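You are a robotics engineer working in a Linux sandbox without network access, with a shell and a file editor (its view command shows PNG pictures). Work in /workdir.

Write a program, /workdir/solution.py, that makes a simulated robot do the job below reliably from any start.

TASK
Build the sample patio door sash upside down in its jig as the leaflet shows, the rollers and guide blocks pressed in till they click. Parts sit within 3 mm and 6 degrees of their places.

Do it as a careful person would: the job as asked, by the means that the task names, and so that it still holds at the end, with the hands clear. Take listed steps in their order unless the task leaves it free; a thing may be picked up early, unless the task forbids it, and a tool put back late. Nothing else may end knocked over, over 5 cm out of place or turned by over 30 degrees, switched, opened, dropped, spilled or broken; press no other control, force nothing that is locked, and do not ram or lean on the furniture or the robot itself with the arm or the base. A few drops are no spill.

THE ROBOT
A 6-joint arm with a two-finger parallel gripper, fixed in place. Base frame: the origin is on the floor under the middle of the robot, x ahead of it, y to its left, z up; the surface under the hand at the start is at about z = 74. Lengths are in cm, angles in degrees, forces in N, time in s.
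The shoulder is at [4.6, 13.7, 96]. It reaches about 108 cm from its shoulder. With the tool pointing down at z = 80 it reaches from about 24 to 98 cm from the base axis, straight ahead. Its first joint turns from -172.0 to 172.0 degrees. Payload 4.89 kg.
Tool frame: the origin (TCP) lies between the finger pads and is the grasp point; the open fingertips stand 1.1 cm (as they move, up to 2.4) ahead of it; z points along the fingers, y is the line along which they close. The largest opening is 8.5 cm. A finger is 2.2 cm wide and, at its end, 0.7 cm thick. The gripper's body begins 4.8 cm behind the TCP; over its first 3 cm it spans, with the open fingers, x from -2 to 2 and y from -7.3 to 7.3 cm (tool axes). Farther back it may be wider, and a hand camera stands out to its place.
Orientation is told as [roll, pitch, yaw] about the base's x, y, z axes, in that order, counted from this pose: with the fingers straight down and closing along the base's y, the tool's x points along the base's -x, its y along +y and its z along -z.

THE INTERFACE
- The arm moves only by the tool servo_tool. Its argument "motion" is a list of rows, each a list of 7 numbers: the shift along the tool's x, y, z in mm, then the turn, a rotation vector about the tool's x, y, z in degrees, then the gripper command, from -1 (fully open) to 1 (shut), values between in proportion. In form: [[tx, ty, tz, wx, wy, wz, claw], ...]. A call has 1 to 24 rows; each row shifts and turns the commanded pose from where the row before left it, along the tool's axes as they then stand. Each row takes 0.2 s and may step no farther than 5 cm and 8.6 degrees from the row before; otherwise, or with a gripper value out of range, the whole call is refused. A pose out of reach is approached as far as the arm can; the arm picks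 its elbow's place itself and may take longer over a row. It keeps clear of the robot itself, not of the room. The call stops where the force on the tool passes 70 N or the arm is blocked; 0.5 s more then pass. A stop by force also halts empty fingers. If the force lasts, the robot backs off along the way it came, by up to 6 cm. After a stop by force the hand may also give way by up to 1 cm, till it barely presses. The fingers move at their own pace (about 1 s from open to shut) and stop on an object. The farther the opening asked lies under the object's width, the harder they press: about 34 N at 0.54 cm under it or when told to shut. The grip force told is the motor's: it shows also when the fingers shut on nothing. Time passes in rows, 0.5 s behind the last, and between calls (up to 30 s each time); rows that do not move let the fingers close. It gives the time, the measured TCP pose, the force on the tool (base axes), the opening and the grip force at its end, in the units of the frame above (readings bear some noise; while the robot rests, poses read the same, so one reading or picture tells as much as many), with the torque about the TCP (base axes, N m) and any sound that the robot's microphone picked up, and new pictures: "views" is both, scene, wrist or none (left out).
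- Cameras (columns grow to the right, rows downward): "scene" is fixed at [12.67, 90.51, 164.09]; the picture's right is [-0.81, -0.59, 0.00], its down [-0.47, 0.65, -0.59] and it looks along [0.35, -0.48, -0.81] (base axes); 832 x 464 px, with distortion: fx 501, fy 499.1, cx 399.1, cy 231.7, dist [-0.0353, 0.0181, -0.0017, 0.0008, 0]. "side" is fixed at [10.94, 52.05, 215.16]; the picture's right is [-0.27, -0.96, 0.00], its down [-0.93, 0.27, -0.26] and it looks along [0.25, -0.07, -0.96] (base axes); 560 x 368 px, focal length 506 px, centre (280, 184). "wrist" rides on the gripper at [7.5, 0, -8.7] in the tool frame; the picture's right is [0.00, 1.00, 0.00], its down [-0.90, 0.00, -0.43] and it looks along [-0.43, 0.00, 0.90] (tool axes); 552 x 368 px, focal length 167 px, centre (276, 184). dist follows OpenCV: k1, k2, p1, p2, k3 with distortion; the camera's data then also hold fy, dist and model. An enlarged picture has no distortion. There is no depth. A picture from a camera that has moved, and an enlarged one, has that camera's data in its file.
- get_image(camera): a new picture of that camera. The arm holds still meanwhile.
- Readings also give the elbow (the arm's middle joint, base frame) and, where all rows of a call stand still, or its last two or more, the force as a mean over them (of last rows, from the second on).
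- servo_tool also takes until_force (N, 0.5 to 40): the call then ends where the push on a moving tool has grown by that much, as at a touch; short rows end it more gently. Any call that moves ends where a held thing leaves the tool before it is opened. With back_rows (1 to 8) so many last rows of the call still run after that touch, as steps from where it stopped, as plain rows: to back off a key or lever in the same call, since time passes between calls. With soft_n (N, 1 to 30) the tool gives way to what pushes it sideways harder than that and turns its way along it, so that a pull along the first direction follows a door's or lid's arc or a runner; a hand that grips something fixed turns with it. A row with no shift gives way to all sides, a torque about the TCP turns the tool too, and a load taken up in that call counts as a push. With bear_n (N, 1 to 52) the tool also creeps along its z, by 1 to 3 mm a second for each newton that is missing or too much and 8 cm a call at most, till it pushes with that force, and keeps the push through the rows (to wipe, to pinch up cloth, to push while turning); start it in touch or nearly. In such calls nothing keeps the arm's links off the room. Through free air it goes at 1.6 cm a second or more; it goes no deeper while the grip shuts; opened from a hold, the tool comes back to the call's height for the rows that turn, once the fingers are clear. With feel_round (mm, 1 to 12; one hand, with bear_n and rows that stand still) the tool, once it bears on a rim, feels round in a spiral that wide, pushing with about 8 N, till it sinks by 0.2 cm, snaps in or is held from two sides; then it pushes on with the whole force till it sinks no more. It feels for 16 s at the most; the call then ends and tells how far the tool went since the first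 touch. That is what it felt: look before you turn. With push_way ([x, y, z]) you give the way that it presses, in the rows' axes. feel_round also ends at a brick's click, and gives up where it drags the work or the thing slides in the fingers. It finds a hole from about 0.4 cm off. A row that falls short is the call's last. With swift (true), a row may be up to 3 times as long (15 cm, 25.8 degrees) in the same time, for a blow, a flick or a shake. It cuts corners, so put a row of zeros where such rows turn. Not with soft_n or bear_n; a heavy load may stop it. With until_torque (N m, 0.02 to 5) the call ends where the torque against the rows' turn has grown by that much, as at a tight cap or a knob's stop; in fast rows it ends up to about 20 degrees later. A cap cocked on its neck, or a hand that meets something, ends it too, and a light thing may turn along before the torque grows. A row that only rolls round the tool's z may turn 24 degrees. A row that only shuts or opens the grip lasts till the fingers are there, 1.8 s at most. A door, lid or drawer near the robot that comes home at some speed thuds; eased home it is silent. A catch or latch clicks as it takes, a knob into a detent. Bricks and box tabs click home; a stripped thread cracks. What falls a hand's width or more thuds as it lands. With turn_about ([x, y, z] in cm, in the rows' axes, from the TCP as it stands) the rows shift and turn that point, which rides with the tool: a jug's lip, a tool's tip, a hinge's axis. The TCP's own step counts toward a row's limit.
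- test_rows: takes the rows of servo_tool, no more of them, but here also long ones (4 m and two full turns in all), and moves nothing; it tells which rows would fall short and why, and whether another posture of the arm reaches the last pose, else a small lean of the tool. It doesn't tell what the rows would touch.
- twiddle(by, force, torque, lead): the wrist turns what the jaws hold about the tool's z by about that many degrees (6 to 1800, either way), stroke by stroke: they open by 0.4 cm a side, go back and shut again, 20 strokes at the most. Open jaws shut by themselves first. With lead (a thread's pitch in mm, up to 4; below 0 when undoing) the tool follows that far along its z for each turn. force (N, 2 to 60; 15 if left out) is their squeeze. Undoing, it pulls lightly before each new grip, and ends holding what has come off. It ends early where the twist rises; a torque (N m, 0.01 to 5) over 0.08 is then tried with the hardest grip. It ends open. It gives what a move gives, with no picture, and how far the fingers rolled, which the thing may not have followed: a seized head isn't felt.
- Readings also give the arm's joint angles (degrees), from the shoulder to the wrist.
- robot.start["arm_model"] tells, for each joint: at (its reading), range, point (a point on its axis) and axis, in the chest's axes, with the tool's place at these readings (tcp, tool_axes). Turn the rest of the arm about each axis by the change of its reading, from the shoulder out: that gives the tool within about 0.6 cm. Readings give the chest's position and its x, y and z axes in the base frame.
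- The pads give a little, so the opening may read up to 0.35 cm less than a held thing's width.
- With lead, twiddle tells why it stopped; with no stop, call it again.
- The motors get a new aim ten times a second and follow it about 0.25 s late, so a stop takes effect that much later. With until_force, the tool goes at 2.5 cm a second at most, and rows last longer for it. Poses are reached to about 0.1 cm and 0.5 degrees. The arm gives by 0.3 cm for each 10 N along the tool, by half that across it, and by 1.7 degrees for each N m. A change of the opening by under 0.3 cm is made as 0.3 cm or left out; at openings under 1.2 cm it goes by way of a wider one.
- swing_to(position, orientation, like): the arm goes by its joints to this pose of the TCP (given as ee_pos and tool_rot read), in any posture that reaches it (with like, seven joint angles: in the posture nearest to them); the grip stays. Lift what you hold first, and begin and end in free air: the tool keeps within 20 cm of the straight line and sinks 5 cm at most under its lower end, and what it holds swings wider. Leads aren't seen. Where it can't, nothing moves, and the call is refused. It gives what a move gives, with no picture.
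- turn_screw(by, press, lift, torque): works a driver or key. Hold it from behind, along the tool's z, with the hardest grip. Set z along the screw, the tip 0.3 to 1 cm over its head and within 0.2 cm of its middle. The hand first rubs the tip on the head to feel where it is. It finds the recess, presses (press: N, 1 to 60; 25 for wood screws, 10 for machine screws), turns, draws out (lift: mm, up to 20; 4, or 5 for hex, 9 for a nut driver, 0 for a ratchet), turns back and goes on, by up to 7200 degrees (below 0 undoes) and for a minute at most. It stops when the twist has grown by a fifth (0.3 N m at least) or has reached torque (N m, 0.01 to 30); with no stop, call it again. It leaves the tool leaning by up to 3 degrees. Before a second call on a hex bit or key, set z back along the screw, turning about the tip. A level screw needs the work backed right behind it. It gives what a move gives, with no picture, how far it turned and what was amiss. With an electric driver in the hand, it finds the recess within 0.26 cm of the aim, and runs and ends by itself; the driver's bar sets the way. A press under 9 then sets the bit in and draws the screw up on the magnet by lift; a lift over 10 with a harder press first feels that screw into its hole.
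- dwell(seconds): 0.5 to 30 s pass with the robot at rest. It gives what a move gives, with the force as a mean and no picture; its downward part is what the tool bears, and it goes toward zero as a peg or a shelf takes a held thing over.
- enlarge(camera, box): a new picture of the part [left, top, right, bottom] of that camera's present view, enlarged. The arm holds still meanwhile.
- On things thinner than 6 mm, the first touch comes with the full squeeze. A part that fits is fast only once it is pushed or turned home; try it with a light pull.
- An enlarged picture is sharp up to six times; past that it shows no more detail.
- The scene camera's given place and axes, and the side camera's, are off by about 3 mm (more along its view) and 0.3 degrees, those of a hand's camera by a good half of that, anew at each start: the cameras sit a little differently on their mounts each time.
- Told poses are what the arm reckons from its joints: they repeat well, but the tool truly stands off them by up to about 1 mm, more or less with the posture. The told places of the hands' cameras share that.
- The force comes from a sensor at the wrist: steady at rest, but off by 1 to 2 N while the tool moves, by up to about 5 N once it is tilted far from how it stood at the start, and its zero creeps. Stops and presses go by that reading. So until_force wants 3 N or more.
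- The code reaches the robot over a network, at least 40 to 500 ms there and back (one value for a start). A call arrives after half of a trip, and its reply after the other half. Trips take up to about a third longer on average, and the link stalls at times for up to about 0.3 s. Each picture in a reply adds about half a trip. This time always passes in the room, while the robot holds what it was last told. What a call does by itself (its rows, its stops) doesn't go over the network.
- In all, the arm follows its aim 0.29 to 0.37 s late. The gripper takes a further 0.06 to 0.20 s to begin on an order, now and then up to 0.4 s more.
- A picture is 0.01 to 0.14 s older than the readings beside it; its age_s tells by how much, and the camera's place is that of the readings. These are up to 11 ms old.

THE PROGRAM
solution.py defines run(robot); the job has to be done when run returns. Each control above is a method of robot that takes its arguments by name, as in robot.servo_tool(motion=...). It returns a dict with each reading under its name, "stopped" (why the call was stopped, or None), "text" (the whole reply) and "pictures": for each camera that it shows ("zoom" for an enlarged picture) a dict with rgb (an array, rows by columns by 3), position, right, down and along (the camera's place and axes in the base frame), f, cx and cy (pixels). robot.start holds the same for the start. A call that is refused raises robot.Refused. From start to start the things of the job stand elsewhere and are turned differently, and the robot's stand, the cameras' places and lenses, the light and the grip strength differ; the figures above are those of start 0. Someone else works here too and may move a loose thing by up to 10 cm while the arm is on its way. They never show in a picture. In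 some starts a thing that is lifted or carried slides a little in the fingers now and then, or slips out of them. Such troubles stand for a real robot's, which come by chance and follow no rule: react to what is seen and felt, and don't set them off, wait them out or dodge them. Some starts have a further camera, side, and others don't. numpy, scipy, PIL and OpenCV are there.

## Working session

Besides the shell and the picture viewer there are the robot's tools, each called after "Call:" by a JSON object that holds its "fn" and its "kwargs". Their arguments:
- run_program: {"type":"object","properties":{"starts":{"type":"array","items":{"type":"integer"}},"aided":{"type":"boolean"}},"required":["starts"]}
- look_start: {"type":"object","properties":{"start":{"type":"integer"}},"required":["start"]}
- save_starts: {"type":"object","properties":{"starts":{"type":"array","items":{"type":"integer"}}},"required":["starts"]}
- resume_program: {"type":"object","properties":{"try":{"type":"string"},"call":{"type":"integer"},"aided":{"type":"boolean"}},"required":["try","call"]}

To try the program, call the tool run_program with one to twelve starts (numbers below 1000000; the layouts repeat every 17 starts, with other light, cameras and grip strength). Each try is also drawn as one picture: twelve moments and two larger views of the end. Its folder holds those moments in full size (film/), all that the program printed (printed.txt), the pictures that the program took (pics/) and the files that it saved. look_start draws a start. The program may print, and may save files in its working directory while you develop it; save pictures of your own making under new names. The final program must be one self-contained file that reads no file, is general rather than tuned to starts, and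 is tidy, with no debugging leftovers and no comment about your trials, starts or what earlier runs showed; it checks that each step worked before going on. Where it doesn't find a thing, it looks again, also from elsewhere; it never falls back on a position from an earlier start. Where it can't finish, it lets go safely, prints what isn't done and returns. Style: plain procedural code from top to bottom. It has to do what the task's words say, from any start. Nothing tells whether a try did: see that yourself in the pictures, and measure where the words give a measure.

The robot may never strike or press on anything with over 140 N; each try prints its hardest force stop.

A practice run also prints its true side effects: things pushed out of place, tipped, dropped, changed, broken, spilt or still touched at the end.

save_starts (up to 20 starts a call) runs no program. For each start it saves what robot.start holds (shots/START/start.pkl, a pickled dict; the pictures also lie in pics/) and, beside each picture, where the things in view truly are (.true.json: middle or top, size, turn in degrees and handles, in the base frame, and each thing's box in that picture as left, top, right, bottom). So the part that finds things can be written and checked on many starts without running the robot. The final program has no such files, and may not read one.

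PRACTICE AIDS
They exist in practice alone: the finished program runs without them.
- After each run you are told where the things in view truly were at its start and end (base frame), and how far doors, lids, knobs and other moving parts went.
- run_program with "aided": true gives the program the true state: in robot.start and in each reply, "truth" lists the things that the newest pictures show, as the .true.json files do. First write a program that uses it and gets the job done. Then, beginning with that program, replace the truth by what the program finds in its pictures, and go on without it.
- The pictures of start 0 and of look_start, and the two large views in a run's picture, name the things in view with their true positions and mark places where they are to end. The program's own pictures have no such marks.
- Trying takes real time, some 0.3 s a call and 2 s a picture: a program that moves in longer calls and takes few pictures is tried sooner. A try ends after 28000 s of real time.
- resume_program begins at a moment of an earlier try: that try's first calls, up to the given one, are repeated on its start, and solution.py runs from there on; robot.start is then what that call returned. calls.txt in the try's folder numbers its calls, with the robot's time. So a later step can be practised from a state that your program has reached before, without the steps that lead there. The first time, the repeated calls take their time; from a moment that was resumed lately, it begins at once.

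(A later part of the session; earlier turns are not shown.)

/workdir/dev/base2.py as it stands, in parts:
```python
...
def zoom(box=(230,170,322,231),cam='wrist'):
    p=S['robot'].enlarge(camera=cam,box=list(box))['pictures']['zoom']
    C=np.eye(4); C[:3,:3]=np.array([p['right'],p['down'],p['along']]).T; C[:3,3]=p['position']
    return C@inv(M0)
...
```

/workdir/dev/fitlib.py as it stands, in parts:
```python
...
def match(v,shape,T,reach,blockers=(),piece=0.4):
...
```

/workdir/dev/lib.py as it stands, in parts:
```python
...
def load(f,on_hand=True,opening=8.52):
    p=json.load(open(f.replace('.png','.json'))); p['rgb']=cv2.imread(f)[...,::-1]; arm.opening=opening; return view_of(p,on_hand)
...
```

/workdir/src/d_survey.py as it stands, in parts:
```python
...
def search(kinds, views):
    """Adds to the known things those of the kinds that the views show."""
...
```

Call:
{"fn": "run_program", "kwargs": {"starts": [36,41,44], "aided": true}}

```text
start 36: the program ran to its end; ended at 1988 s after 997 calls; force stops 0; side effects: ss roller1 was dropped, not set down; picture: runs/031_start36/film.png
truly, at the start (base frame, cm): head rail middle [49.1, 61.5, 75.6], turned -95.0 degrees; corner peg middle [55.2, 72.3, 76.5], turned 9.0 degrees; corner peg middle [54.3, 58.7, 76.5], turned 31.0 degrees; corner peg middle [63.0, 56.3, 76.5], turned 113.0 degrees; corner peg middle [72.2, 71.6, 76.5], turned -40.0 degrees; sash stile middle [53.8, 13.1, 80.0], turned -12.0 degrees; sash stile middle [71.7, 31.4, 80.0], turned -172.0 degrees; acrylic pane middle [70.4, 60.0, 81.5], turned -80.0 degrees; roller rail middle [51.9, 32.7, 76.2], turned -81.0 degrees; dust seal middle [59.1, -5.5, 75.2], turned -7.0 degrees; sash roller middle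 [79.4, 5.3, 74.7], turned 124.0 degrees; guide block middle [59.1, 3.0, 75.1], turned -162.0 degrees; sash roller middle [72.8, 25.7, 74.7], turned 7.0 degrees; guide block middle [74.1, 16.1, 75.1], turned -135.0 degrees
truly, at the end (base frame, cm): head rail middle [63.5, 32.5, 76.4], turned -90.0 degrees; corner peg middle [63.4, 42.4, 89.9], turned -180.0 degrees; corner peg middle [63.6, 22.6, 77.9], turned 0.0 degrees; corner peg middle [63.5, 42.4, 77.9], turned -90.0 degrees; corner peg middle [63.6, 22.6, 89.9], turned 0.0 degrees; sash stile middle [63.4, 42.4, 84.0], turned -89.0 degrees; sash stile middle [63.5, 22.6, 84.0], turned 90.0 degrees; acrylic pane middle [63.5, 32.5, 83.9], turned -90.0 degrees; roller rail middle [63.5, 32.5, 92.2], turned -90.0 degrees; dust seal middle [63.6, 32.5, 94.4], turned -90.0 degrees; sash roller middle [63.6, 27.0, 93.9], turned -90.0 degrees; guide block middle [63.6, 22.6, 94.3], turned -180.0 degrees; sash roller middle [63.5, 38.0, 93.9], turned -90.0 degrees; guide block middle [63.5, 42.4, 94.3], turned 89.0 degrees; leaflet middle [82.9, 52.5, 88.7], turned -90.0 degrees; pane holder middle [70.9, 60.4, 75.5], turned -79.0 degrees
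The sash is built.

start 41: the program ran to its end; ended at 1628 s after 809 calls; force stops 0; side effects: none; picture: runs/031_start41/film.png
truly, at the start (base frame, cm): head rail middle [50.1, 59.4, 75.6], turned -87.0 degrees; corner peg middle [56.0, 55.6, 76.5], turned -33.0 degrees; corner peg middle [55.6, 64.6, 76.5], turned 164.0 degrees; corner peg middle [55.6, 38.6, 76.5], turned -144.0 degrees; corner peg middle [54.3, 43.8, 76.5], turned 27.0 degrees; sash stile middle [48.3, 21.2, 80.0], turned 82.0 degrees; sash stile middle [47.8, 4.9, 80.0], turned 86.0 degrees; acrylic pane middle [68.8, 60.0, 81.5], turned -90.0 degrees; roller rail middle [54.2, 21.8, 76.2], turned -86.0 degrees; dust seal middle [67.1, -4.8, 75.2], turned 165.0 degrees; sash roller middle [47.5, 14.9, 74.7], turned -167.0 degrees; guide block middle [76.5, 17.8, 75.1], turned 139.0 degrees; sash roller middle [70.0, 7.9, 74.7], turned 115.0 degrees; guide block middle [72.0, 15.9, 75.1], turned 159.0 degrees; oil bottle middle [72.0, -14.3, 78.9], turned -90.0 degrees; track brush middle [68.7, -20.3, 78.3], turned -90.0 degrees
truly, at the end (base frame, cm): head rail middle [63.5, 32.5, 76.4], turned -90.0 degrees; corner peg middle [63.6, 42.4, 77.9], turned 0.0 degrees; corner peg middle [63.5, 22.5, 89.9], turned 180.0 degrees; corner peg middle [63.6, 42.4, 89.9], turned 0.0 degrees; corner peg middle [63.5, 22.6, 77.9], turned 1.0 degrees; sash stile middle [63.5, 22.5, 84.0], turned 91.0 degrees; sash stile middle [63.6, 42.4, 84.0], turned -90.0 degrees; acrylic pane middle [63.6, 32.4, 83.9], turned -90.0 degrees; roller rail middle [63.5, 32.5, 92.2], turned -90.0 degrees; dust seal middle [63.2, 32.5, 95.0], turned -90.0 degrees; sash roller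 middle [63.6, 38.0, 93.9], turned 89.0 degrees; guide block middle [63.5, 22.6, 94.3], turned 180.0 degrees; sash roller middle [63.5, 27.0, 93.9], turned 90.0 degrees; guide block middle [63.6, 42.4, 94.3], turned -180.0 degrees; leaflet middle [81.8, 53.0, 88.7], turned -94.0 degrees; pane holder middle [69.2, 60.0, 75.5], turned -90.0 degrees
The sash is built.

start 44: the program ran to its end; ended at 1317 s after 699 calls; force stops 0; side effects: none; picture: runs/031_start44/film.png
truly, at the start (base frame, cm): head rail middle [52.3, 65.4, 75.6], turned -85.0 degrees; corner peg middle [62.2, 62.8, 76.5], turned 110.0 degrees; corner peg middle [58.5, 68.1, 76.5], turned 171.0 degrees; corner peg middle [60.7, 55.2, 76.5], turned 107.0 degrees; corner peg middle [68.3, 19.9, 76.5], turned -49.0 degrees; sash stile middle [59.0, 38.6, 80.0], turned 122.0 degrees; sash stile middle [61.7, -3.5, 80.0], turned 123.0 degrees; acrylic pane middle [75.3, 62.4, 81.5], turned -83.0 degrees; roller rail middle [52.5, 40.2, 76.2], turned -98.0 degrees; dust seal middle [77.3, 36.2, 75.2], turned 140.0 degrees; sash roller middle [58.6, 19.4, 74.7], turned -61.0 degrees; guide block middle [78.0, 22.4, 75.1], turned -33.0 degrees; sash roller middle [70.2, 12.7, 74.7], turned 50.0 degrees; guide block middle [63.4, 9.2, 75.1], turned 110.0 degrees
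truly, at the end (base frame, cm): head rail middle [68.5, 37.6, 76.4], turned -90.0 degrees; corner peg middle [68.6, 47.5, 89.9], turned 90.0 degrees; corner peg middle [68.4, 27.7, 89.9], turned 180.0 degrees; corner peg middle [68.6, 47.5, 77.9], turned 90.0 degrees; corner peg middle [68.4, 27.7, 77.9], turned 0.0 degrees; sash stile middle [68.4, 27.7, 84.0], turned 90.0 degrees; sash stile middle [68.5, 47.5, 84.0], turned -90.0 degrees; acrylic pane middle [68.5, 37.5, 83.9], turned -91.0 degrees; roller rail middle [68.5, 37.6, 92.2], turned -90.0 degrees; dust seal middle [68.4, 37.6, 94.4], turned 90.0 degrees; sash roller middle [68.5, 43.1, 93.9], turned 90.0 degrees; guide block middle [68.4, 27.7, 94.3], turned -90.0 degrees; sash roller middle [68.4, 32.1, 93.9], turned 90.0 degrees; guide block middle [68.5, 47.5, 94.3], turned -1.0 degrees; leaflet middle [88.1, 57.9, 88.7], turned -91.0 degrees; pane holder middle [75.6, 62.5, 75.5], turned -83.0 degrees
The sash is built.
```

```bash
cd /workdir && tail -22 runs/031_start41/o.txt | cut -c1-200; for d in runs/031*; do echo $d; grep -E 'DROP|TROUBLE|locate|survey: missing \[.[a-z]' $d/o.txt | grep -v 'slipped out' | sed -e 's/  */ /g' -e 's/\[[0-9]*\] //' | awk '/DROP/{printf "%s ", $2 "@" $(NF-3); next} {print}' | cut -c1-190; echo; done
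```

```text
[171]   servo 3  [0.09 0.25] t1601.9 [62.7, 32.37, 99.4] [0.1, 27.3, -179.7] F[2.2, 1.0, 2.4] w3.4  
[172]   alt 0.53 0.69 [1.   0.93] ERR [-0.43 -0.05 -1.06] yaw -89.3/-89.0 tilt 0.4/13
[172] hold dust seal [-0.44  0.09  0.68] [-0.02  0.3  -0.06] 0.69 84 ERR [-0.43 -0.05 -1.06] yaw -89.3/-89.0 tilt 0.4/13
[172] base roller rail [-0.01  0.    0.  ] 0.01 0.75 251 ERR [-0.07 -0.06 -0.05] yaw 89.6/-90.0 tilt 0.0/0
[172]   servo 1  [0.03 0.31] t1604.0 [62.69, 32.46, 100.49] [-0.5, 27.1, 178.1] F[2.0, 0.3, 1.3] w3.4  
[172]   servo 3  [0.05 0.44] t1605.5 [62.71, 32.48, 99.38] [-0.2, 27.1, 177.8] F[1.8, -0.2, 2.5] w3.4  
[172]   servo 8 {'until_force': 5} [0.12 0.44] t1607.9 [62.73, 32.51, 98.3] [-0.2, 27.1, 177.8] F[1.9, 0.8, 2.2] w3.4  
[172] ENTRY dust seal 0.69
[172]   servo 2 {'until_force': 10} [0.09 0.48] t1609.1 [62.74, 32.5, 98.05] [-0.2, 27.2, 177.8] F[1.5, 0.6, 3.3] w3.4  
[172] MISS 0.26 short 0.30
[172]   servo 1  [0.09 0.44] t1610.4 [62.73, 32.5, 98.04] [-0.2, 27.1, 177.8] F[1.5, 0.4, 3.1] w4.59  
[172]   servo 6  [0.11 0.44] t1612.4 [60.99, 32.49, 102.19] [-0.2, 27.1, 177.8] F[2.3, 0.1, 1.4] w4.59  
[172]   servo 3  [0.08 0.44] t1613.9 [60.98, 32.49, 102.25] [0.0, 27.2, 178.0] F[2.2, 0.8, 2.4] w4.59  
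[172] placed dust seal [0.29 0.03 1.13] [ 0.39  0.02 -0.07] 0.62 76 ERR [ 0.52 -0.03  0.49] yaw 89.5/-90.0 tilt 0.4/60
[172]   servo 1  [0.06 0.16] t1616.0 [60.98, 32.49, 102.25] [-0.1, 27.2, 178.0] F[2.0, 0.6, 2.2] w0.0  
[172]   servo 14  [0.05 0.19] t1619.7 [63.44, 32.49, 101.09] [0.2, 0.0, 89.5] F[0.6, -1.3, 1.3] w0.0  
[172]   servo 3  [0.08 0.18] t1621.1 [63.43, 32.5, 101.06] [0.2, 0.0, 89.6] F[0.6, -0.5, 1.6] w0.0  
[172]   servo 19 {'until_force': 7} [0.09 0.18] t1625.7 [63.46, 32.52, 98.11] [0.2, 0.0, 89.6] F[0.4, -1.0, 2.4] w0.0 stopped in row 19: the force on the tool changed by as much as was asked; the comm
[172] PRESS dust seal 7 0.14 [63.43 32.44 97.97] [180.    0.  -90.4]
[172]   servo 2  [0.12 0.09] t1626.9 [63.46, 32.52, 100.52] [0.1, 0.0, 89.6] F[0.4, -2.0, 0.9] w0.0  
[172] DUMP 808 dust seal
[172]   servo 2  [0.05 0.19] t1628.2 [63.44, 32.5, 104.62] [-0.1, -0.1, 89.6] F[1.3, -0.7, 1.0] w0.0  
runs/031_start36
corner@[ corner@85.49] corner@79.43] corner@[ corner@50. roller@109.11] roller@[ locate roller 8 [52.32 12.75 75.82] [179.9 33.1 153.5] cover 0.30 q 0.73 202 merit 0.22 ERR [-0.08 0.05 0.02]
locate roller 8 [41.84 39.17 75.83] [ 0. 0. -90.4] cover 0.24 q 0.30 102 merit 0.07 ERR [-10.56 26.47 0.03] yaw -90.4/154.0 tilt 0.0/147
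locate roller 8 [41.65 48.75 75.63] [ 4.9 -1.2 -89.3] cover 0.22 q 0.43 89 merit 0.10 ERR [-28.25 4.25 0.93] yaw -89.3/-91.0 tilt 5.0/90
locate roller 5 [52.33 12.74 75.81] [-180. 33. 153.6] cover 0.48 q 0.78 581 merit 0.37 ERR [-0.07 0.04 0.01] yaw 153.6/154.0 tilt 33.0/147
roller@[90. locate roller 8 [69.13 52.77 75.65] [-48.3 0.7 6.6] cover 0.30 q 0.75 271 merit 0.23 ERR [-0.07 0.07 0.05] yaw 6.6/-174.0 tilt 48.3/48
locate roller 8 [40.53 34.63 74.47] [-88.8 0.5 90.3] cover 0.27 q 0.40 110 merit 0.11 ERR [-23.07 7.73 -19.43] yaw 90.3/-90.0 tilt 88.8/0
locate roller 8 [41.61 42.26 75.51] [-3. 0.1 90. ] cover 0.22 q 0.36 84 merit 0.08 ERR [-27.59 -10.44 -0.09] yaw 90.0/-174.0 tilt 3.0/48
locate roller 5 [69.14 52.75 75.64] [ 48.8 -0.3 -174. ] cover 0.41 q 0.74 440 merit 0.30 ERR [-0.06 0.05 0.04] yaw -174.0/-174.0 tilt 48.8/48
roller@48.8 guide@[ TROUBLE the guide block is not where it was
TROUBLE the first guide block has slid too far in the fingers
guide@[ dust@78.68] dust@[ 

runs/031_start41
locate stile 5 [46.67 54.67 80.37] [175. 20.3 150.9] cover -0.03 q 0.11 64 merit 0.00 ERR [-1.63 33.47 0.37] yaw 150.9/82.0 tilt 20.9/0
locate corner peg 5 [55.85 55.55 76.45] [ 0. 0. -32.8] cover 0.26 q 0.55 378 merit 0.14 ERR [-0.15 -0.05 -0.05] yaw -32.8/-33.0 tilt 0.0/0
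locate stile 8 [48.16 21.15 79.95] [ 0. 0. 82.3] cover 0.27 q 0.76 444 merit 0.21 ERR [-0.14 -0.05 -0.05] yaw 82.3/82.0 tilt 0.0/0
locate stile 8 [62.06 38.63 79.14] [-154.7 40.9 -71.8] cover -0.14 q 0.26 422 merit 0.00 ERR [13.76 17.43 -0.86] yaw -71.8/82.0 tilt 46.9/0
locate stile 8 [69.05 53.95 80.2 ] [-173.5 3.4 -88.3] cover -0.05 q 0.32 293 merit 0.00 ERR [20.75 32.75 0.2 ] yaw -88.3/82.0 tilt 7.3/0
locate corner peg 8 [55.86 55.54 76.45] [ 0. 0. 54.9] cover 0.16 q 0.53 196 merit 0.09 ERR [-0.14 -0.06 -0.05] yaw 54.9/-33.0 tilt 0.0/0
locate corner peg 8 [45.66 72.37 74.33] [-111.5 45.4 -50.3] cover 0.56 q 0.12 158 merit 0.07 ERR [-9.94 7.77 -2.17] yaw -50.3/164.0 tilt 75.1/0
locate corner peg 8 [45.96 72.38 74.42] [-108.9 -43. -25.6] cover 0.56 q 0.12 162 merit 0.07 ERR [-9.64 7.78 -2.08] yaw -25.6/164.0 tilt 76.3/0
locate stile 5 [48.17 21.14 79.95] [180. 0. 82.1] cover 0.40 q 0.78 385 merit 0.31 ERR [-0.13 -0.06 -0.05] yaw 82.1/82.0 tilt 0.0/0
locate corner peg 5 [47.9 21.41 83.74] [-174. 3.9 -6.9] cover -0.09 q 0.33 210 merit 0.00 ERR [ -7.7 -17.19 7.24] yaw -6.9/-144.0 tilt 7.1/0
locate corner peg 8 [55.86 55.54 76.45] [ 0. 0. 54.9] cover 0.16 q 0.53 196 merit 0.09 ERR [-0.14 -0.06 -0.05] yaw 54.9/-33.0 tilt 0.0/0
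locate corner peg 8 [45.66 72.37 74.33] [-111.5 45.4 -50.3] cover 0.56 q 0.12 158 merit 0.07 ERR [-9.94 7.77 -2.17] yaw -50.3/164.0 tilt 75.1/0
locate corner peg 8 [45.96 72.38 74.42] [-108.9 -43. -25.6] cover 0.56 q 0.12 162 merit 0.07 ERR [-9.64 7.78 -2.08] yaw -25.6/164.0 tilt 76.3/0
locate corner peg 5 [43. 72.27 75.1 ] [90.1 1.9 0.1] cover 0.28 q 0.19 431 merit 0.05 ERR [-12.6 7.67 -1.4 ] yaw 0.1/164.0 tilt 89.9/0
locate corner peg 8 [55.86 55.54 76.45] [ 0. 0. 54.9] cover 0.16 q 0.53 196 merit 0.09 ERR [-0.14 -0.06 -0.05] yaw 54.9/-33.0 tilt 0.0/0
locate corner peg 8 [45.66 72.37 74.33] [-111.5 45.4 -50.3] cover 0.56 q 0.12 158 merit 0.07 ERR [-9.94 7.77 -2.17] yaw -50.3/164.0 tilt 75.1/0
locate corner peg 8 [45.96 72.38 74.42] [-108.9 -43. -25.6] cover 0.56 q 0.12 162 merit 0.07 ERR [-9.64 7.78 -2.08] yaw -25.6/164.0 tilt 76.3/0
corner@[ corner@85.45] locate corner peg 8 [59.24 30.31 75.91] [85.1 74.2 -1.5] cover 0.78 q 0.64 224 merit 0.50 ERR [-0.06 0.01 0.31] yaw -1.5/3.0 tilt 88.7/90
locate corner peg 8 [42.51 51.58 74.75] [ 89.5 -90. 0. ] cover 0.31 q 0.21 77 merit 0.07 ERR [-13.49 -4.02 -1.75] yaw 89.5/-33.0 tilt 90.0/0
locate corner peg 8 [42.57 47.61 74.75] [ 90.6 -90. 0. ] cover 0.31 q 0.19 86 merit 0.06 ERR [-11.73 3.81 -1.75] yaw 90.6/27.0 tilt 90.0/0
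locate corner peg 5 [59.14 30.28 75.61] [-89.1 0. 3.1] cover 0.92 q 0.66 374 merit 0.61 ERR [-0.16 -0.02 0.01] yaw 3.1/3.0 tilt 89.1/90
TROUBLE the fingers did not get the corner peg
locate corner peg 8 [59.91 29.45 75.7 ] [-92.4 -0.6 44.1] cover 0.47 q 0.68 190 merit 0.32 ERR [-0.19 -0.05 0.1 ] yaw 44.1/44.0 tilt 87.6/90
locate corner peg 8 [45.55 73.71 73.56] [-88. 26.2 91.7] cover 0.44 q 0.20 134 merit 0.09 ERR [-18.05 31.31 -4.34] yaw 91.7/0.0 tilt 88.2/0
locate corner peg 8 [45.55 73.72 73.54] [ 88.5 -25.6 -88.7] cover 0.44 q 0.19 135 merit 0.08 ERR [-18.05 31.32 -4.36] yaw -88.7/0.0 tilt 88.7/0
locate corner peg 6 [59.95 29.4 75.57] [89.1 -1.1 43.6] cover 0.78 q 0.71 421 merit 0.55 ERR [-0.15 -0.1 -0.03] yaw 43.6/44.0 tilt 89.1/90
TROUBLE the roller is not where it was
roller@[ TROUBLE the roller is not where it was
roller@[ locate roller 8 [64.24 56.64 74.97] [ -82.7 1.4 -104. ] cover 0.85 q 0.72 270 merit 0.62 ERR [-0.16 -0.06 -0.03] yaw -104.0/75.0 tilt 82.7/80
locate roller 8 [70.97 75.31 75.8 ] [ 0. 0. 179.9] cover 0.29 q 0.40 168 merit 0.12 ERR [ 6.57 18.61 0.8 ] yaw 179.9/75.0 tilt 0.0/80
locate roller 8 [74.82 74.86 76.24] [ -23.5 -1. -179.4] cover 0.29 q 0.32 177 merit 0.09 ERR [10.42 18.16 1.24] yaw -179.4/75.0 tilt 23.5/80
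locate roller 5 [64.28 56.64 74.95] [79.3 -0.6 75.6] cover 1.05 q 0.71 458 merit 0.75 ERR [-0.12 -0.06 -0.05] yaw 75.6/75.0 tilt 79.3/80
TROUBLE the roller is not where it was

runs/031_start44
corner@86.95] roller@77.61] roller@77.35] TROUBLE the guide block is not where it was
TROUBLE the first guide block has slid too far in the fingers
guide@79.17] guide@[ TROUBLE the second guide block has slid too far in the fingers
TROUBLE the guide block is not where it was
TROUBLE the second guide block has slid too far in the fingers
dust@[ 
```

```bash
cd /workdir && f() { grep -v '  servo' $1 | sed -e 's/  */ /g' -e 's/\[[0-9]*\] //' -e 's/\[ /[/g'; }; f runs/031_start41/o.txt | awk '/STEP dust seal/{p=1} p' | head -24 | cut -c1-170; echo; f runs/031_start41/o.txt | grep -B2 'not where' | cut -c1-190; echo; f runs/031_start44/o.txt | grep -B5 -E 'slid too|not where' | grep -vE 'DUMP|alt|base|lean' | cut -c1-190
```

```text
STEP dust seal dust seal 5.25 pick [67.08 -4.35 77.72] [-180. -15. -107.] place [62.92 32.4 97.22] [180. -15. -0.4] 3.34 0.00 True
look dust seal [67.01 -4.8 75.15] [0. 0. 164.3] [22. 19. 3. -1. 3. -4.] 0.56 84 shift [0.1 1.27] ERR [-0.09 -0. -0.05] yaw 164.3/165.0 tilt 0.0/0
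alt 0.55 0.73 [0.36 10.68] ERR [-0.36 -0.08 -0.16] yaw -90.5/-90.0 tilt 13.4/0
hold dust seal [-0.17 -0.03 0.12] [-0. -13.21 -0.11] 0.73 60 ERR [-0.36 -0.08 -0.16] yaw -90.5/-90.0 tilt 13.4/0
base roller rail [-0.05 0.02 0. ] 0.08 0.68 264 ERR [-0.1 -0.08 -0.05] yaw 89.6/-90.0 tilt 0.0/0
ENTRY dust seal 0.28
alt 0.69 0.69 [0.55 14.06] ERR [-0.23 -0.1 -0.5 ] yaw -90.2/-90.0 tilt 16.0/14
hold dust seal [0.13 -0.03 -0.27] [0.01 1.76 -0.08] 0.69 80 ERR [-0.34 -0.03 0.03] yaw -90.2/-90.0 tilt 2.0/14
base roller rail [0.02 0.03 0. ] 0.06 0.68 156 ERR [-0.08 -0.05 -0.05] yaw 89.6/-90.0 tilt 0.0/0
ENTRY dust seal -0.03
alt 0.70 0.82 [0.05 3.06] ERR [-0.31 0.02 -0.18] yaw -90.5/-90.0 tilt 1.3/12
hold dust seal [-0.09 -0.06 0.2 ] [0. -1.16 -0.09] 0.82 83 ERR [-0.31 0.02 -0.18] yaw -90.5/-90.0 tilt 1.3/12
base roller rail [0.01 -0. 0. ] 0.01 0.74 247 ERR [-0.06 -0.05 -0.05] yaw 89.6/-90.0 tilt 0.0/0
ENTRY dust seal 0.18
alt 0.66 0.78 [0.05 3.4 ] ERR [-0.3 0.12 0.19] yaw -90.4/-90.0 tilt 0.9/13
hold dust seal [0.13 -0.04 -0.26] [-0. 1. -0.01] 0.78 84 ERR [-0.3 0.12 0.19] yaw -90.4/-90.0 tilt 0.9/13
base roller rail [0.01 -0. 0. ] 0.01 0.77 232 ERR [-0.06 -0.06 -0.05] yaw 89.6/-90.0 tilt 0.0/0
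ENTRY dust seal -0.30
alt 0.72 0.86 [0.16 3.03] ERR [-0.3 0.05 -0.12] yaw -90.5/-90.0 tilt 0.8/12
hold dust seal [-0.13 0.01 0.22] [-0. -0.88 -0.05] 0.86 82 ERR [-0.3 0.05 -0.12] yaw -90.5/-90.0 tilt 0.8/12
base roller rail [0.01 0. 0. ] 0.00 0.74 249 ERR [-0.04 -0.05 -0.05] yaw 89.6/-90.0 tilt 0.0/0
ENTRY dust seal 0.17
alt 0.70 0.84 [0.4 4. ] ERR [-0.28 0.1 -0.25] yaw -90.4/-90.0 tilt 0.1/13
hold dust seal [-0.06 0.01 0.11] [0. 0.12 -0.04] 0.84 83 ERR [-0.28 0.1 -0.25] yaw -90.4/-90.0 tilt 0.1/13

STEP first roller roller 14.88 pick [47.12 15.75 76.35] [180. -45. -76.2] place [50.15 59.53 76.8 ] [180. 45. -120.] 5.00 0.00 False
look roller [47.47 14.9 74.65] [-90. 0. 12.7] [19. -11. -6.] 0.44 138 shift [0.15 1.05] ERR [-0.03 -0. -0.05] yaw 12.7/-167.0 tilt 90.0/90
TROUBLE the roller is not where it was
--
STEP first roller roller 14.99 pick [46.45 56.67 76.35] [180. -45. -50.5] place [51. 59.3 76.8] [180. 45. -90.] 5.00 0.00 False
look roller [47.86 54.88 74.65] [90. 0. 38.1] [-38. -35. -35.] 0.03 128 shift [1.28 180. ] ERR [0.66 4.98 -0.05] yaw 38.1/-148.0 tilt 90.0/90
TROUBLE the roller is not where it was
--
hold roller [-0.01 -0.07 0.02] [0.04 0.77 -0.33] 0.68 151 ERR [-0.12 -0.11 -0.01] yaw 90.4/90.0 tilt 88.9/91
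look roller [51.11 61.08 74.65] [90. 0. 90.4] [16. 8. 9.] 0.44 118 shift [0.13 0.44] ERR [-0.09 -0.12 -0.05] yaw 90.4/89.0 tilt 90.0/90
TROUBLE the roller is not where it was

PRESS second roller 7 0.01 [68.49 43. 98.11] [180. 0. -90.4]
PRESS second roller 20 -0.09 True
STEP first guide block guide block 3.06 pick [78. 22.31 77.36] [-180. 0. -122.1] place [68.38 27.6 97.16] [180. 0. -90.4] 2.20 0.00 True
look guide block [78.03 22.4 75.05] [180. 0. 148.6] [-21. -19. -22. -20. -22. -23.] 0.05 79 shift [0.09 180. ] ERR [3.93 4.3 -0.05] yaw 148.6/-32.0 tilt 0.0/0
TROUBLE the guide block is not where it was
--
STEP first guide block guide block 3.11 pick [74.03 17.97 77.36] [180. 0. 147.7] place [68.38 27.6 97.16] [180. 0. 179.6] 2.20 0.00 True
look guide block [74.08 17.96 75.05] [0. 0. 57.9] [20. -7. 3. -1. 4. -6.] 0.54 86 shift [0.05 0.17] ERR [-0.02 -0.14 -0.05] yaw 57.9/-32.0 tilt 0.0/0
hold guide block [0.36 0.02 -0.48] [-0. 5.11 -0.03] 0.55 105 ERR [-0.41 -0.09 0.43] yaw 89.3/-1.0 tilt 5.0/0
TROUBLE the first guide block has slid too far in the fingers
--
STEP second guide block guide block 3.24 pick [63.32 12.42 77.36] [-180. -0. 110.9] place [68.57 47.44 97.16] [-180. 0. 89.6] 2.20 0.00 True
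look guide block [63.32 12.39 75.05] [0. 0. 110.6] [35. 8. 6. 9. 5. 11.] 0.70 86 shift [0.03 0.29] ERR [0.02 -0.11 -0.05] yaw 110.6/111.0 tilt 0.0/0
hold guide block [0.42 0.02 -0.59] [0. 4.81 -0.01] 0.66 105 ERR [0.08 0.34 0.46] yaw 89.5/90.0 tilt 4.8/0
TROUBLE the second guide block has slid too far in the fingers
hold guide block [0.08 0. -0.08] [-0. 0.59 -0.03] 0.50 108 ERR [0.49 0.11 0.49] yaw 30.1/30.0 tilt 0.6/5
look guide block [68.86 8.94 75.05] [0. 0. 29.4] [2. -11. -5. -8. -8. -4.] 0.32 88 shift [0.15 0.59] ERR [0.36 0.14 -0.05] yaw 29.4/30.0 tilt 0.0/0
TROUBLE the guide block is not where it was
--
STEP second guide block guide block 3.19 pick [68.45 8.73 77.36] [180. 0. 120.1] place [68.58 47.4 97.16] [180. -0. 179.6] 2.20 0.00 True
look guide block [68.49 8.7 75.05] [0. 0. 29.9] [31. -0. 6. 5. 8. 3.] 0.67 86 shift [0.04 0.24] ERR [-0.01 -0.1 -0.05] yaw 29.9/30.0 tilt 0.0/0
hold guide block [-0.13 0.02 -0.56] [-0. -12.75 0.02] 0.62 86 ERR [0.32 -0.06 0.51] yaw 89.4/89.0 tilt 12.6/1
TROUBLE the second guide block has slid too far in the fingers
```

```bash
cd /workdir && cat > dev/pic.py <<'E'
# usage: pic.py run pattern [max]: the wrist zoom pictures taken just before log lines that match
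import sys,re,glob,os,json,cv2,numpy as np
d,pat=sys.argv[1:3]; mx=int(sys.argv[3]) if len(sys.argv)>3 else 4
fs=sorted(glob.glob(d+'/pics/*zoom.json'),key=lambda f:int(os.path.basename(f).split('_')[0])); J=[json.load(open(f)) for f in fs]
from scipy.spatial.transform import Rotation as R
last=None; out=[]; k0=0
for l in open(d+'/o.txt'):
    m=re.search(r' t([\d.]+) \[(.*?)\] \[(.*?)\]',l)
    if m: last=m
    if re.search(pat,l) and len(out)<mx:
        p=np.array(eval(last[2])); Rm=R.from_euler('xyz',eval(last[3]),degrees=True).as_matrix()@np.diag([-1,1,-1]); c=p+Rm@[7.5,0,-8.75]
        k=next((k for k in range(k0,len(J)) if np.linalg.norm(J[k]['position']-c)<0.09),None)
        if k is None: continue
        k0=k+1; im=cv2.imread(fs[k][:-4]+'png'); im=(255*(im/255)**.7).astype('u1'); print(fs[k],l[:150].strip()); out.append(cv2.resize(im,(480,320),interpolation=cv2.INTER_AREA))
while len(out)%3: out.append(0*out[0])
cv2.imwrite(sys.argv[4] if len(sys.argv)>4 else '/tmp/a.png',np.vstack([np.hstack(out[i:i+3]) for i in range(0,len(out),3)]))
E
python3 dev/pic.py runs/031_start41 'hold dust seal|look roller.*0.44' 3 /tmp/a1.png; python3 dev/pic.py runs/031_start41 'hold dust seal' 1 /tmp/a3.png;  python3 dev/pic.py runs/031_start44 'hold guide block' 3 /tmp/a2.png; python3 -c "
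import cv2,numpy as np; cv2.imwrite('/tmp/a.png',np.vstack([cv2.imread('/tmp/a1.png'),cv2.imread('/tmp/a2.png')]))"; grep -B1 'hold guide' runs/031_start44/o.txt | grep alt | cut -c1-120
```

```text
runs/031_start41/pics/452_zoom.json [93] look roller [47.47 14.9  74.65] [-90.    0.   12.7] [ 19. -11.  -6.] 0.44 138 shift [0.15 1.05] ERR [-0.03 -0.   -0.05] yaw 12.7/-167.0 tilt 90.0
runs/031_start41/pics/696_zoom.json [156] look roller [51.11 61.08 74.65] [90.   0.  90.4] [16.  8.  9.] 0.44 118 shift [0.13 0.44] ERR [-0.09 -0.12 -0.05] yaw 90.4/89.0 tilt 90.0/90
runs/031_start41/pics/815_zoom.json [167] hold dust seal [-0.17 -0.03  0.12] [ -0.   -13.21  -0.11] 0.73 60 ERR [-0.36 -0.08 -0.16] yaw -90.5/-90.0 tilt 13.4/0
runs/031_start41/pics/815_zoom.json [167] hold dust seal [-0.17 -0.03  0.12] [ -0.   -13.21  -0.11] 0.73 60 ERR [-0.36 -0.08 -0.16] yaw -90.5/-90.0 tilt 13.4/0
runs/031_start44/pics/462_zoom.json [52] hold guide block [ 0.36  0.02 -0.48] [-0.    5.11 -0.03] 0.55 105 ERR [-0.41 -0.09  0.43] yaw 89.3/-1.0 tilt 5.0/0
runs/031_start44/pics/502_zoom.json [55] hold guide block [ 0.05  0.02 -0.01] [ 0.    0.9  -0.07] 0.75 96 ERR [ 0.08 -0.09 -0.09] yaw -0.2/-90.0 tilt 0.7/0
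runs/031_start44/pics/593_zoom.json [65] hold guide block [ 0.42  0.02 -0.59] [ 0.    4.81 -0.01] 0.66 105 ERR [0.08 0.34 0.46] yaw 89.5/90.0 tilt 4.8/0
[52]   alt 0.55 0.58 [0.07 0.46] ERR [-0.46 -0.09  0.49] yaw 89.3/-1.0 tilt 5.5/0
[53]   alt 0.63 0.68 [0.11 1.03] ERR [ 0.05 -0.16 -0.11] yaw 0.3/-90.0 tilt 4.5/5
[55]   alt 0.75 0.74 [0.03 0.1 ] ERR [ 0.08 -0.07 -0.07] yaw -0.2/-90.0 tilt 0.8/0
[65]   alt 0.66 0.67 [0.04 0.16] ERR [0.09 0.37 0.5 ] yaw 89.5/90.0 tilt 4.9/0
[69]   alt 0.50 0.55 [0.95 9.57] ERR [-0.12 -0.24 -0.15] yaw 30.1/30.0 tilt 9.0/5
[73]   alt 0.50 0.62 [ 0.68 17.31] ERR [ 0.32 -0.06  0.51] yaw 89.4/89.0 tilt 12.6/1
[74]   alt 0.61 0.74 [ 0.75 13.51] ERR [ 0.04 -0.13 -0.06] yaw -0.1/0.0 tilt 13.1/13
[76]   alt 0.72 0.71 [0.03 0.03] ERR [0.06 0.04 0.19] yaw -0.5/0.0 tilt 2.2/0
[77]   alt 0.73 0.73 [0.02 0.02] ERR [0.02 0.1  0.16] yaw -0.0/0.0 tilt 0.7/2
[78]   alt 0.73 0.72 [0.02 0.01] ERR [0.05 0.14 0.2 ] yaw -0.2/0.0 tilt 0.5/3
```

View /tmp/a.png

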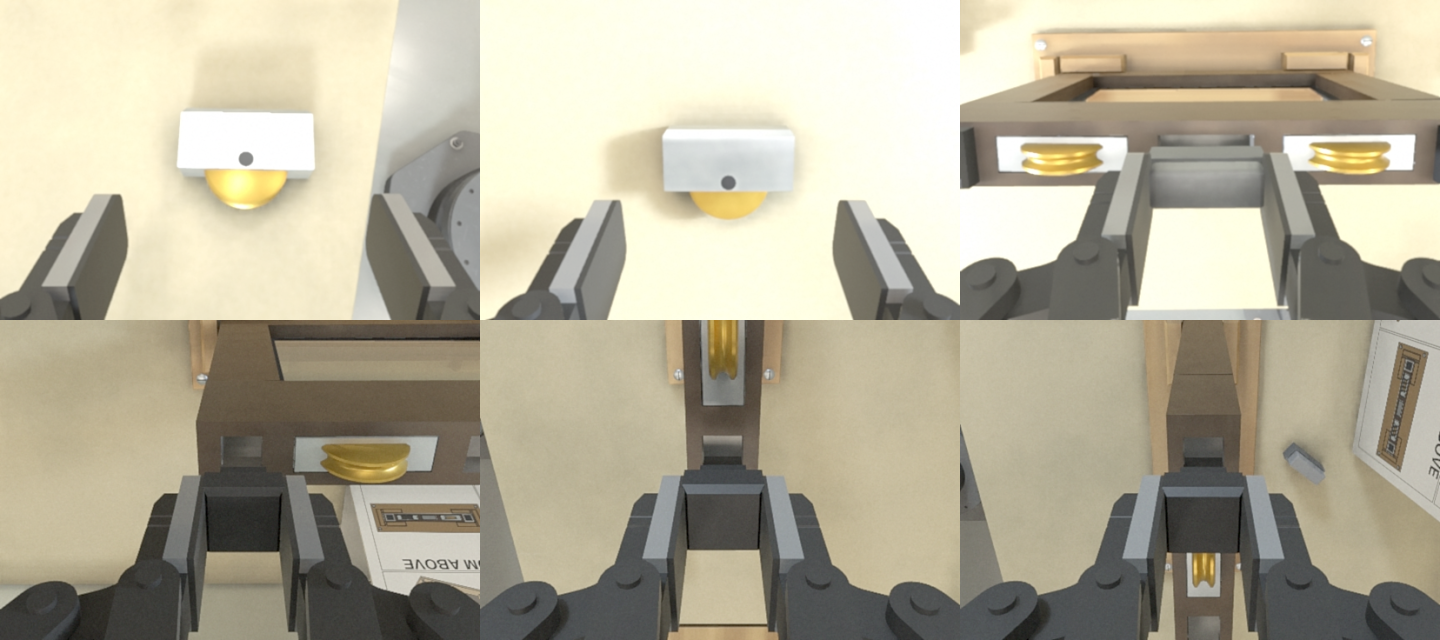

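```bash
cd /workdir && python3 - <<'E'
import glob,re,numpy as np
from scipy.spatial.transform import Rotation as R
num=lambda s:np.array(list(map(float,s.split())))
for f in sorted(glob.glob('runs/0[123]*/o.txt')):
    first=False; last=None; err0=None
    for l in open(f):
        m=re.search(r' t([\d.]+) \[(.*?)\] \[(.*?)\]',l)
        if m: last=m
        m=re.match(r'\[\d+\] look .*ERR \[(.*?)\]',l)
        if m: first=True; err0=num(m[1])
        m=re.match(r'\[\d+\] hold ([a-z ]+) \[(.*?)\] \[(.*?)\] ([\d.]+) (\d+) .*ERR \[(.*?)\](.*)',l)
        if m and first:
            first=False; Rm=R.from_euler('xyz',eval(last[3]),degrees=True).as_matrix()@np.diag([-1,1,-1])
            ch=num(m[2]); true=ch-Rm.T@(num(m[6])-[0,0,0]); true[1]=0
            if np.linalg.norm(true)>.3 and np.linalg.norm(ch)>.2: print(f[5:-6],m[1],'meas',ch,num(m[3])[1],'true',true.round(2),'g',(Rm.T@[0,0,-1]).round(1),m[4],m[7].split('tilt')[1])
E
```

```text
023_start4 head rail meas [-0.52 -0.    0.34] -0.53 true [-0.83  0.    1.5 ] g [-0.7  0.   0.7] 0.50  90.0/90
026_start20 roller rail meas [ 0.   -0.01  0.3 ] 0.15 true [0.14 0.   0.35] g [0. 0. 1.] 0.98  89.9/89
026_start20 roller rail meas [-0.   -0.01  0.31] -0.16 true [0.03 0.   0.33] g [0. 0. 1.] 0.98  89.9/89
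026_start20 roller rail meas [-0.   -0.01  0.38] -0.09 true [0.02 0.   0.45] g [-0. -0.  1.] 0.98  89.8/89
026_start20 roller rail meas [-0.   -0.01  0.27] -0.1 true [0.07 0.   0.35] g [0. 0. 1.] 0.98  89.8/89
028_start42 head rail meas [-0.44  0.01  0.09] 0.96 true [-0.35  0.    0.  ] g [-0.  0.  1.] 0.76  1.1/0
028_start45 head rail meas [-0.76  0.01  0.56] 2.13 true [-0.86  0.    0.45] g [0. 0. 1.] 0.75  2.1/1
028_start45 roller meas [0.28 0.01 0.04] 0.3 true [ 0.35  0.   -0.  ] g [ 1. -0. -0.] 0.88  0.1/0
028_start47 head rail meas [0.66 0.03 0.25] 0.29 true [0.6 0.  0.2] g [-0.3  0.   1. ] 0.74  0.2/0
```

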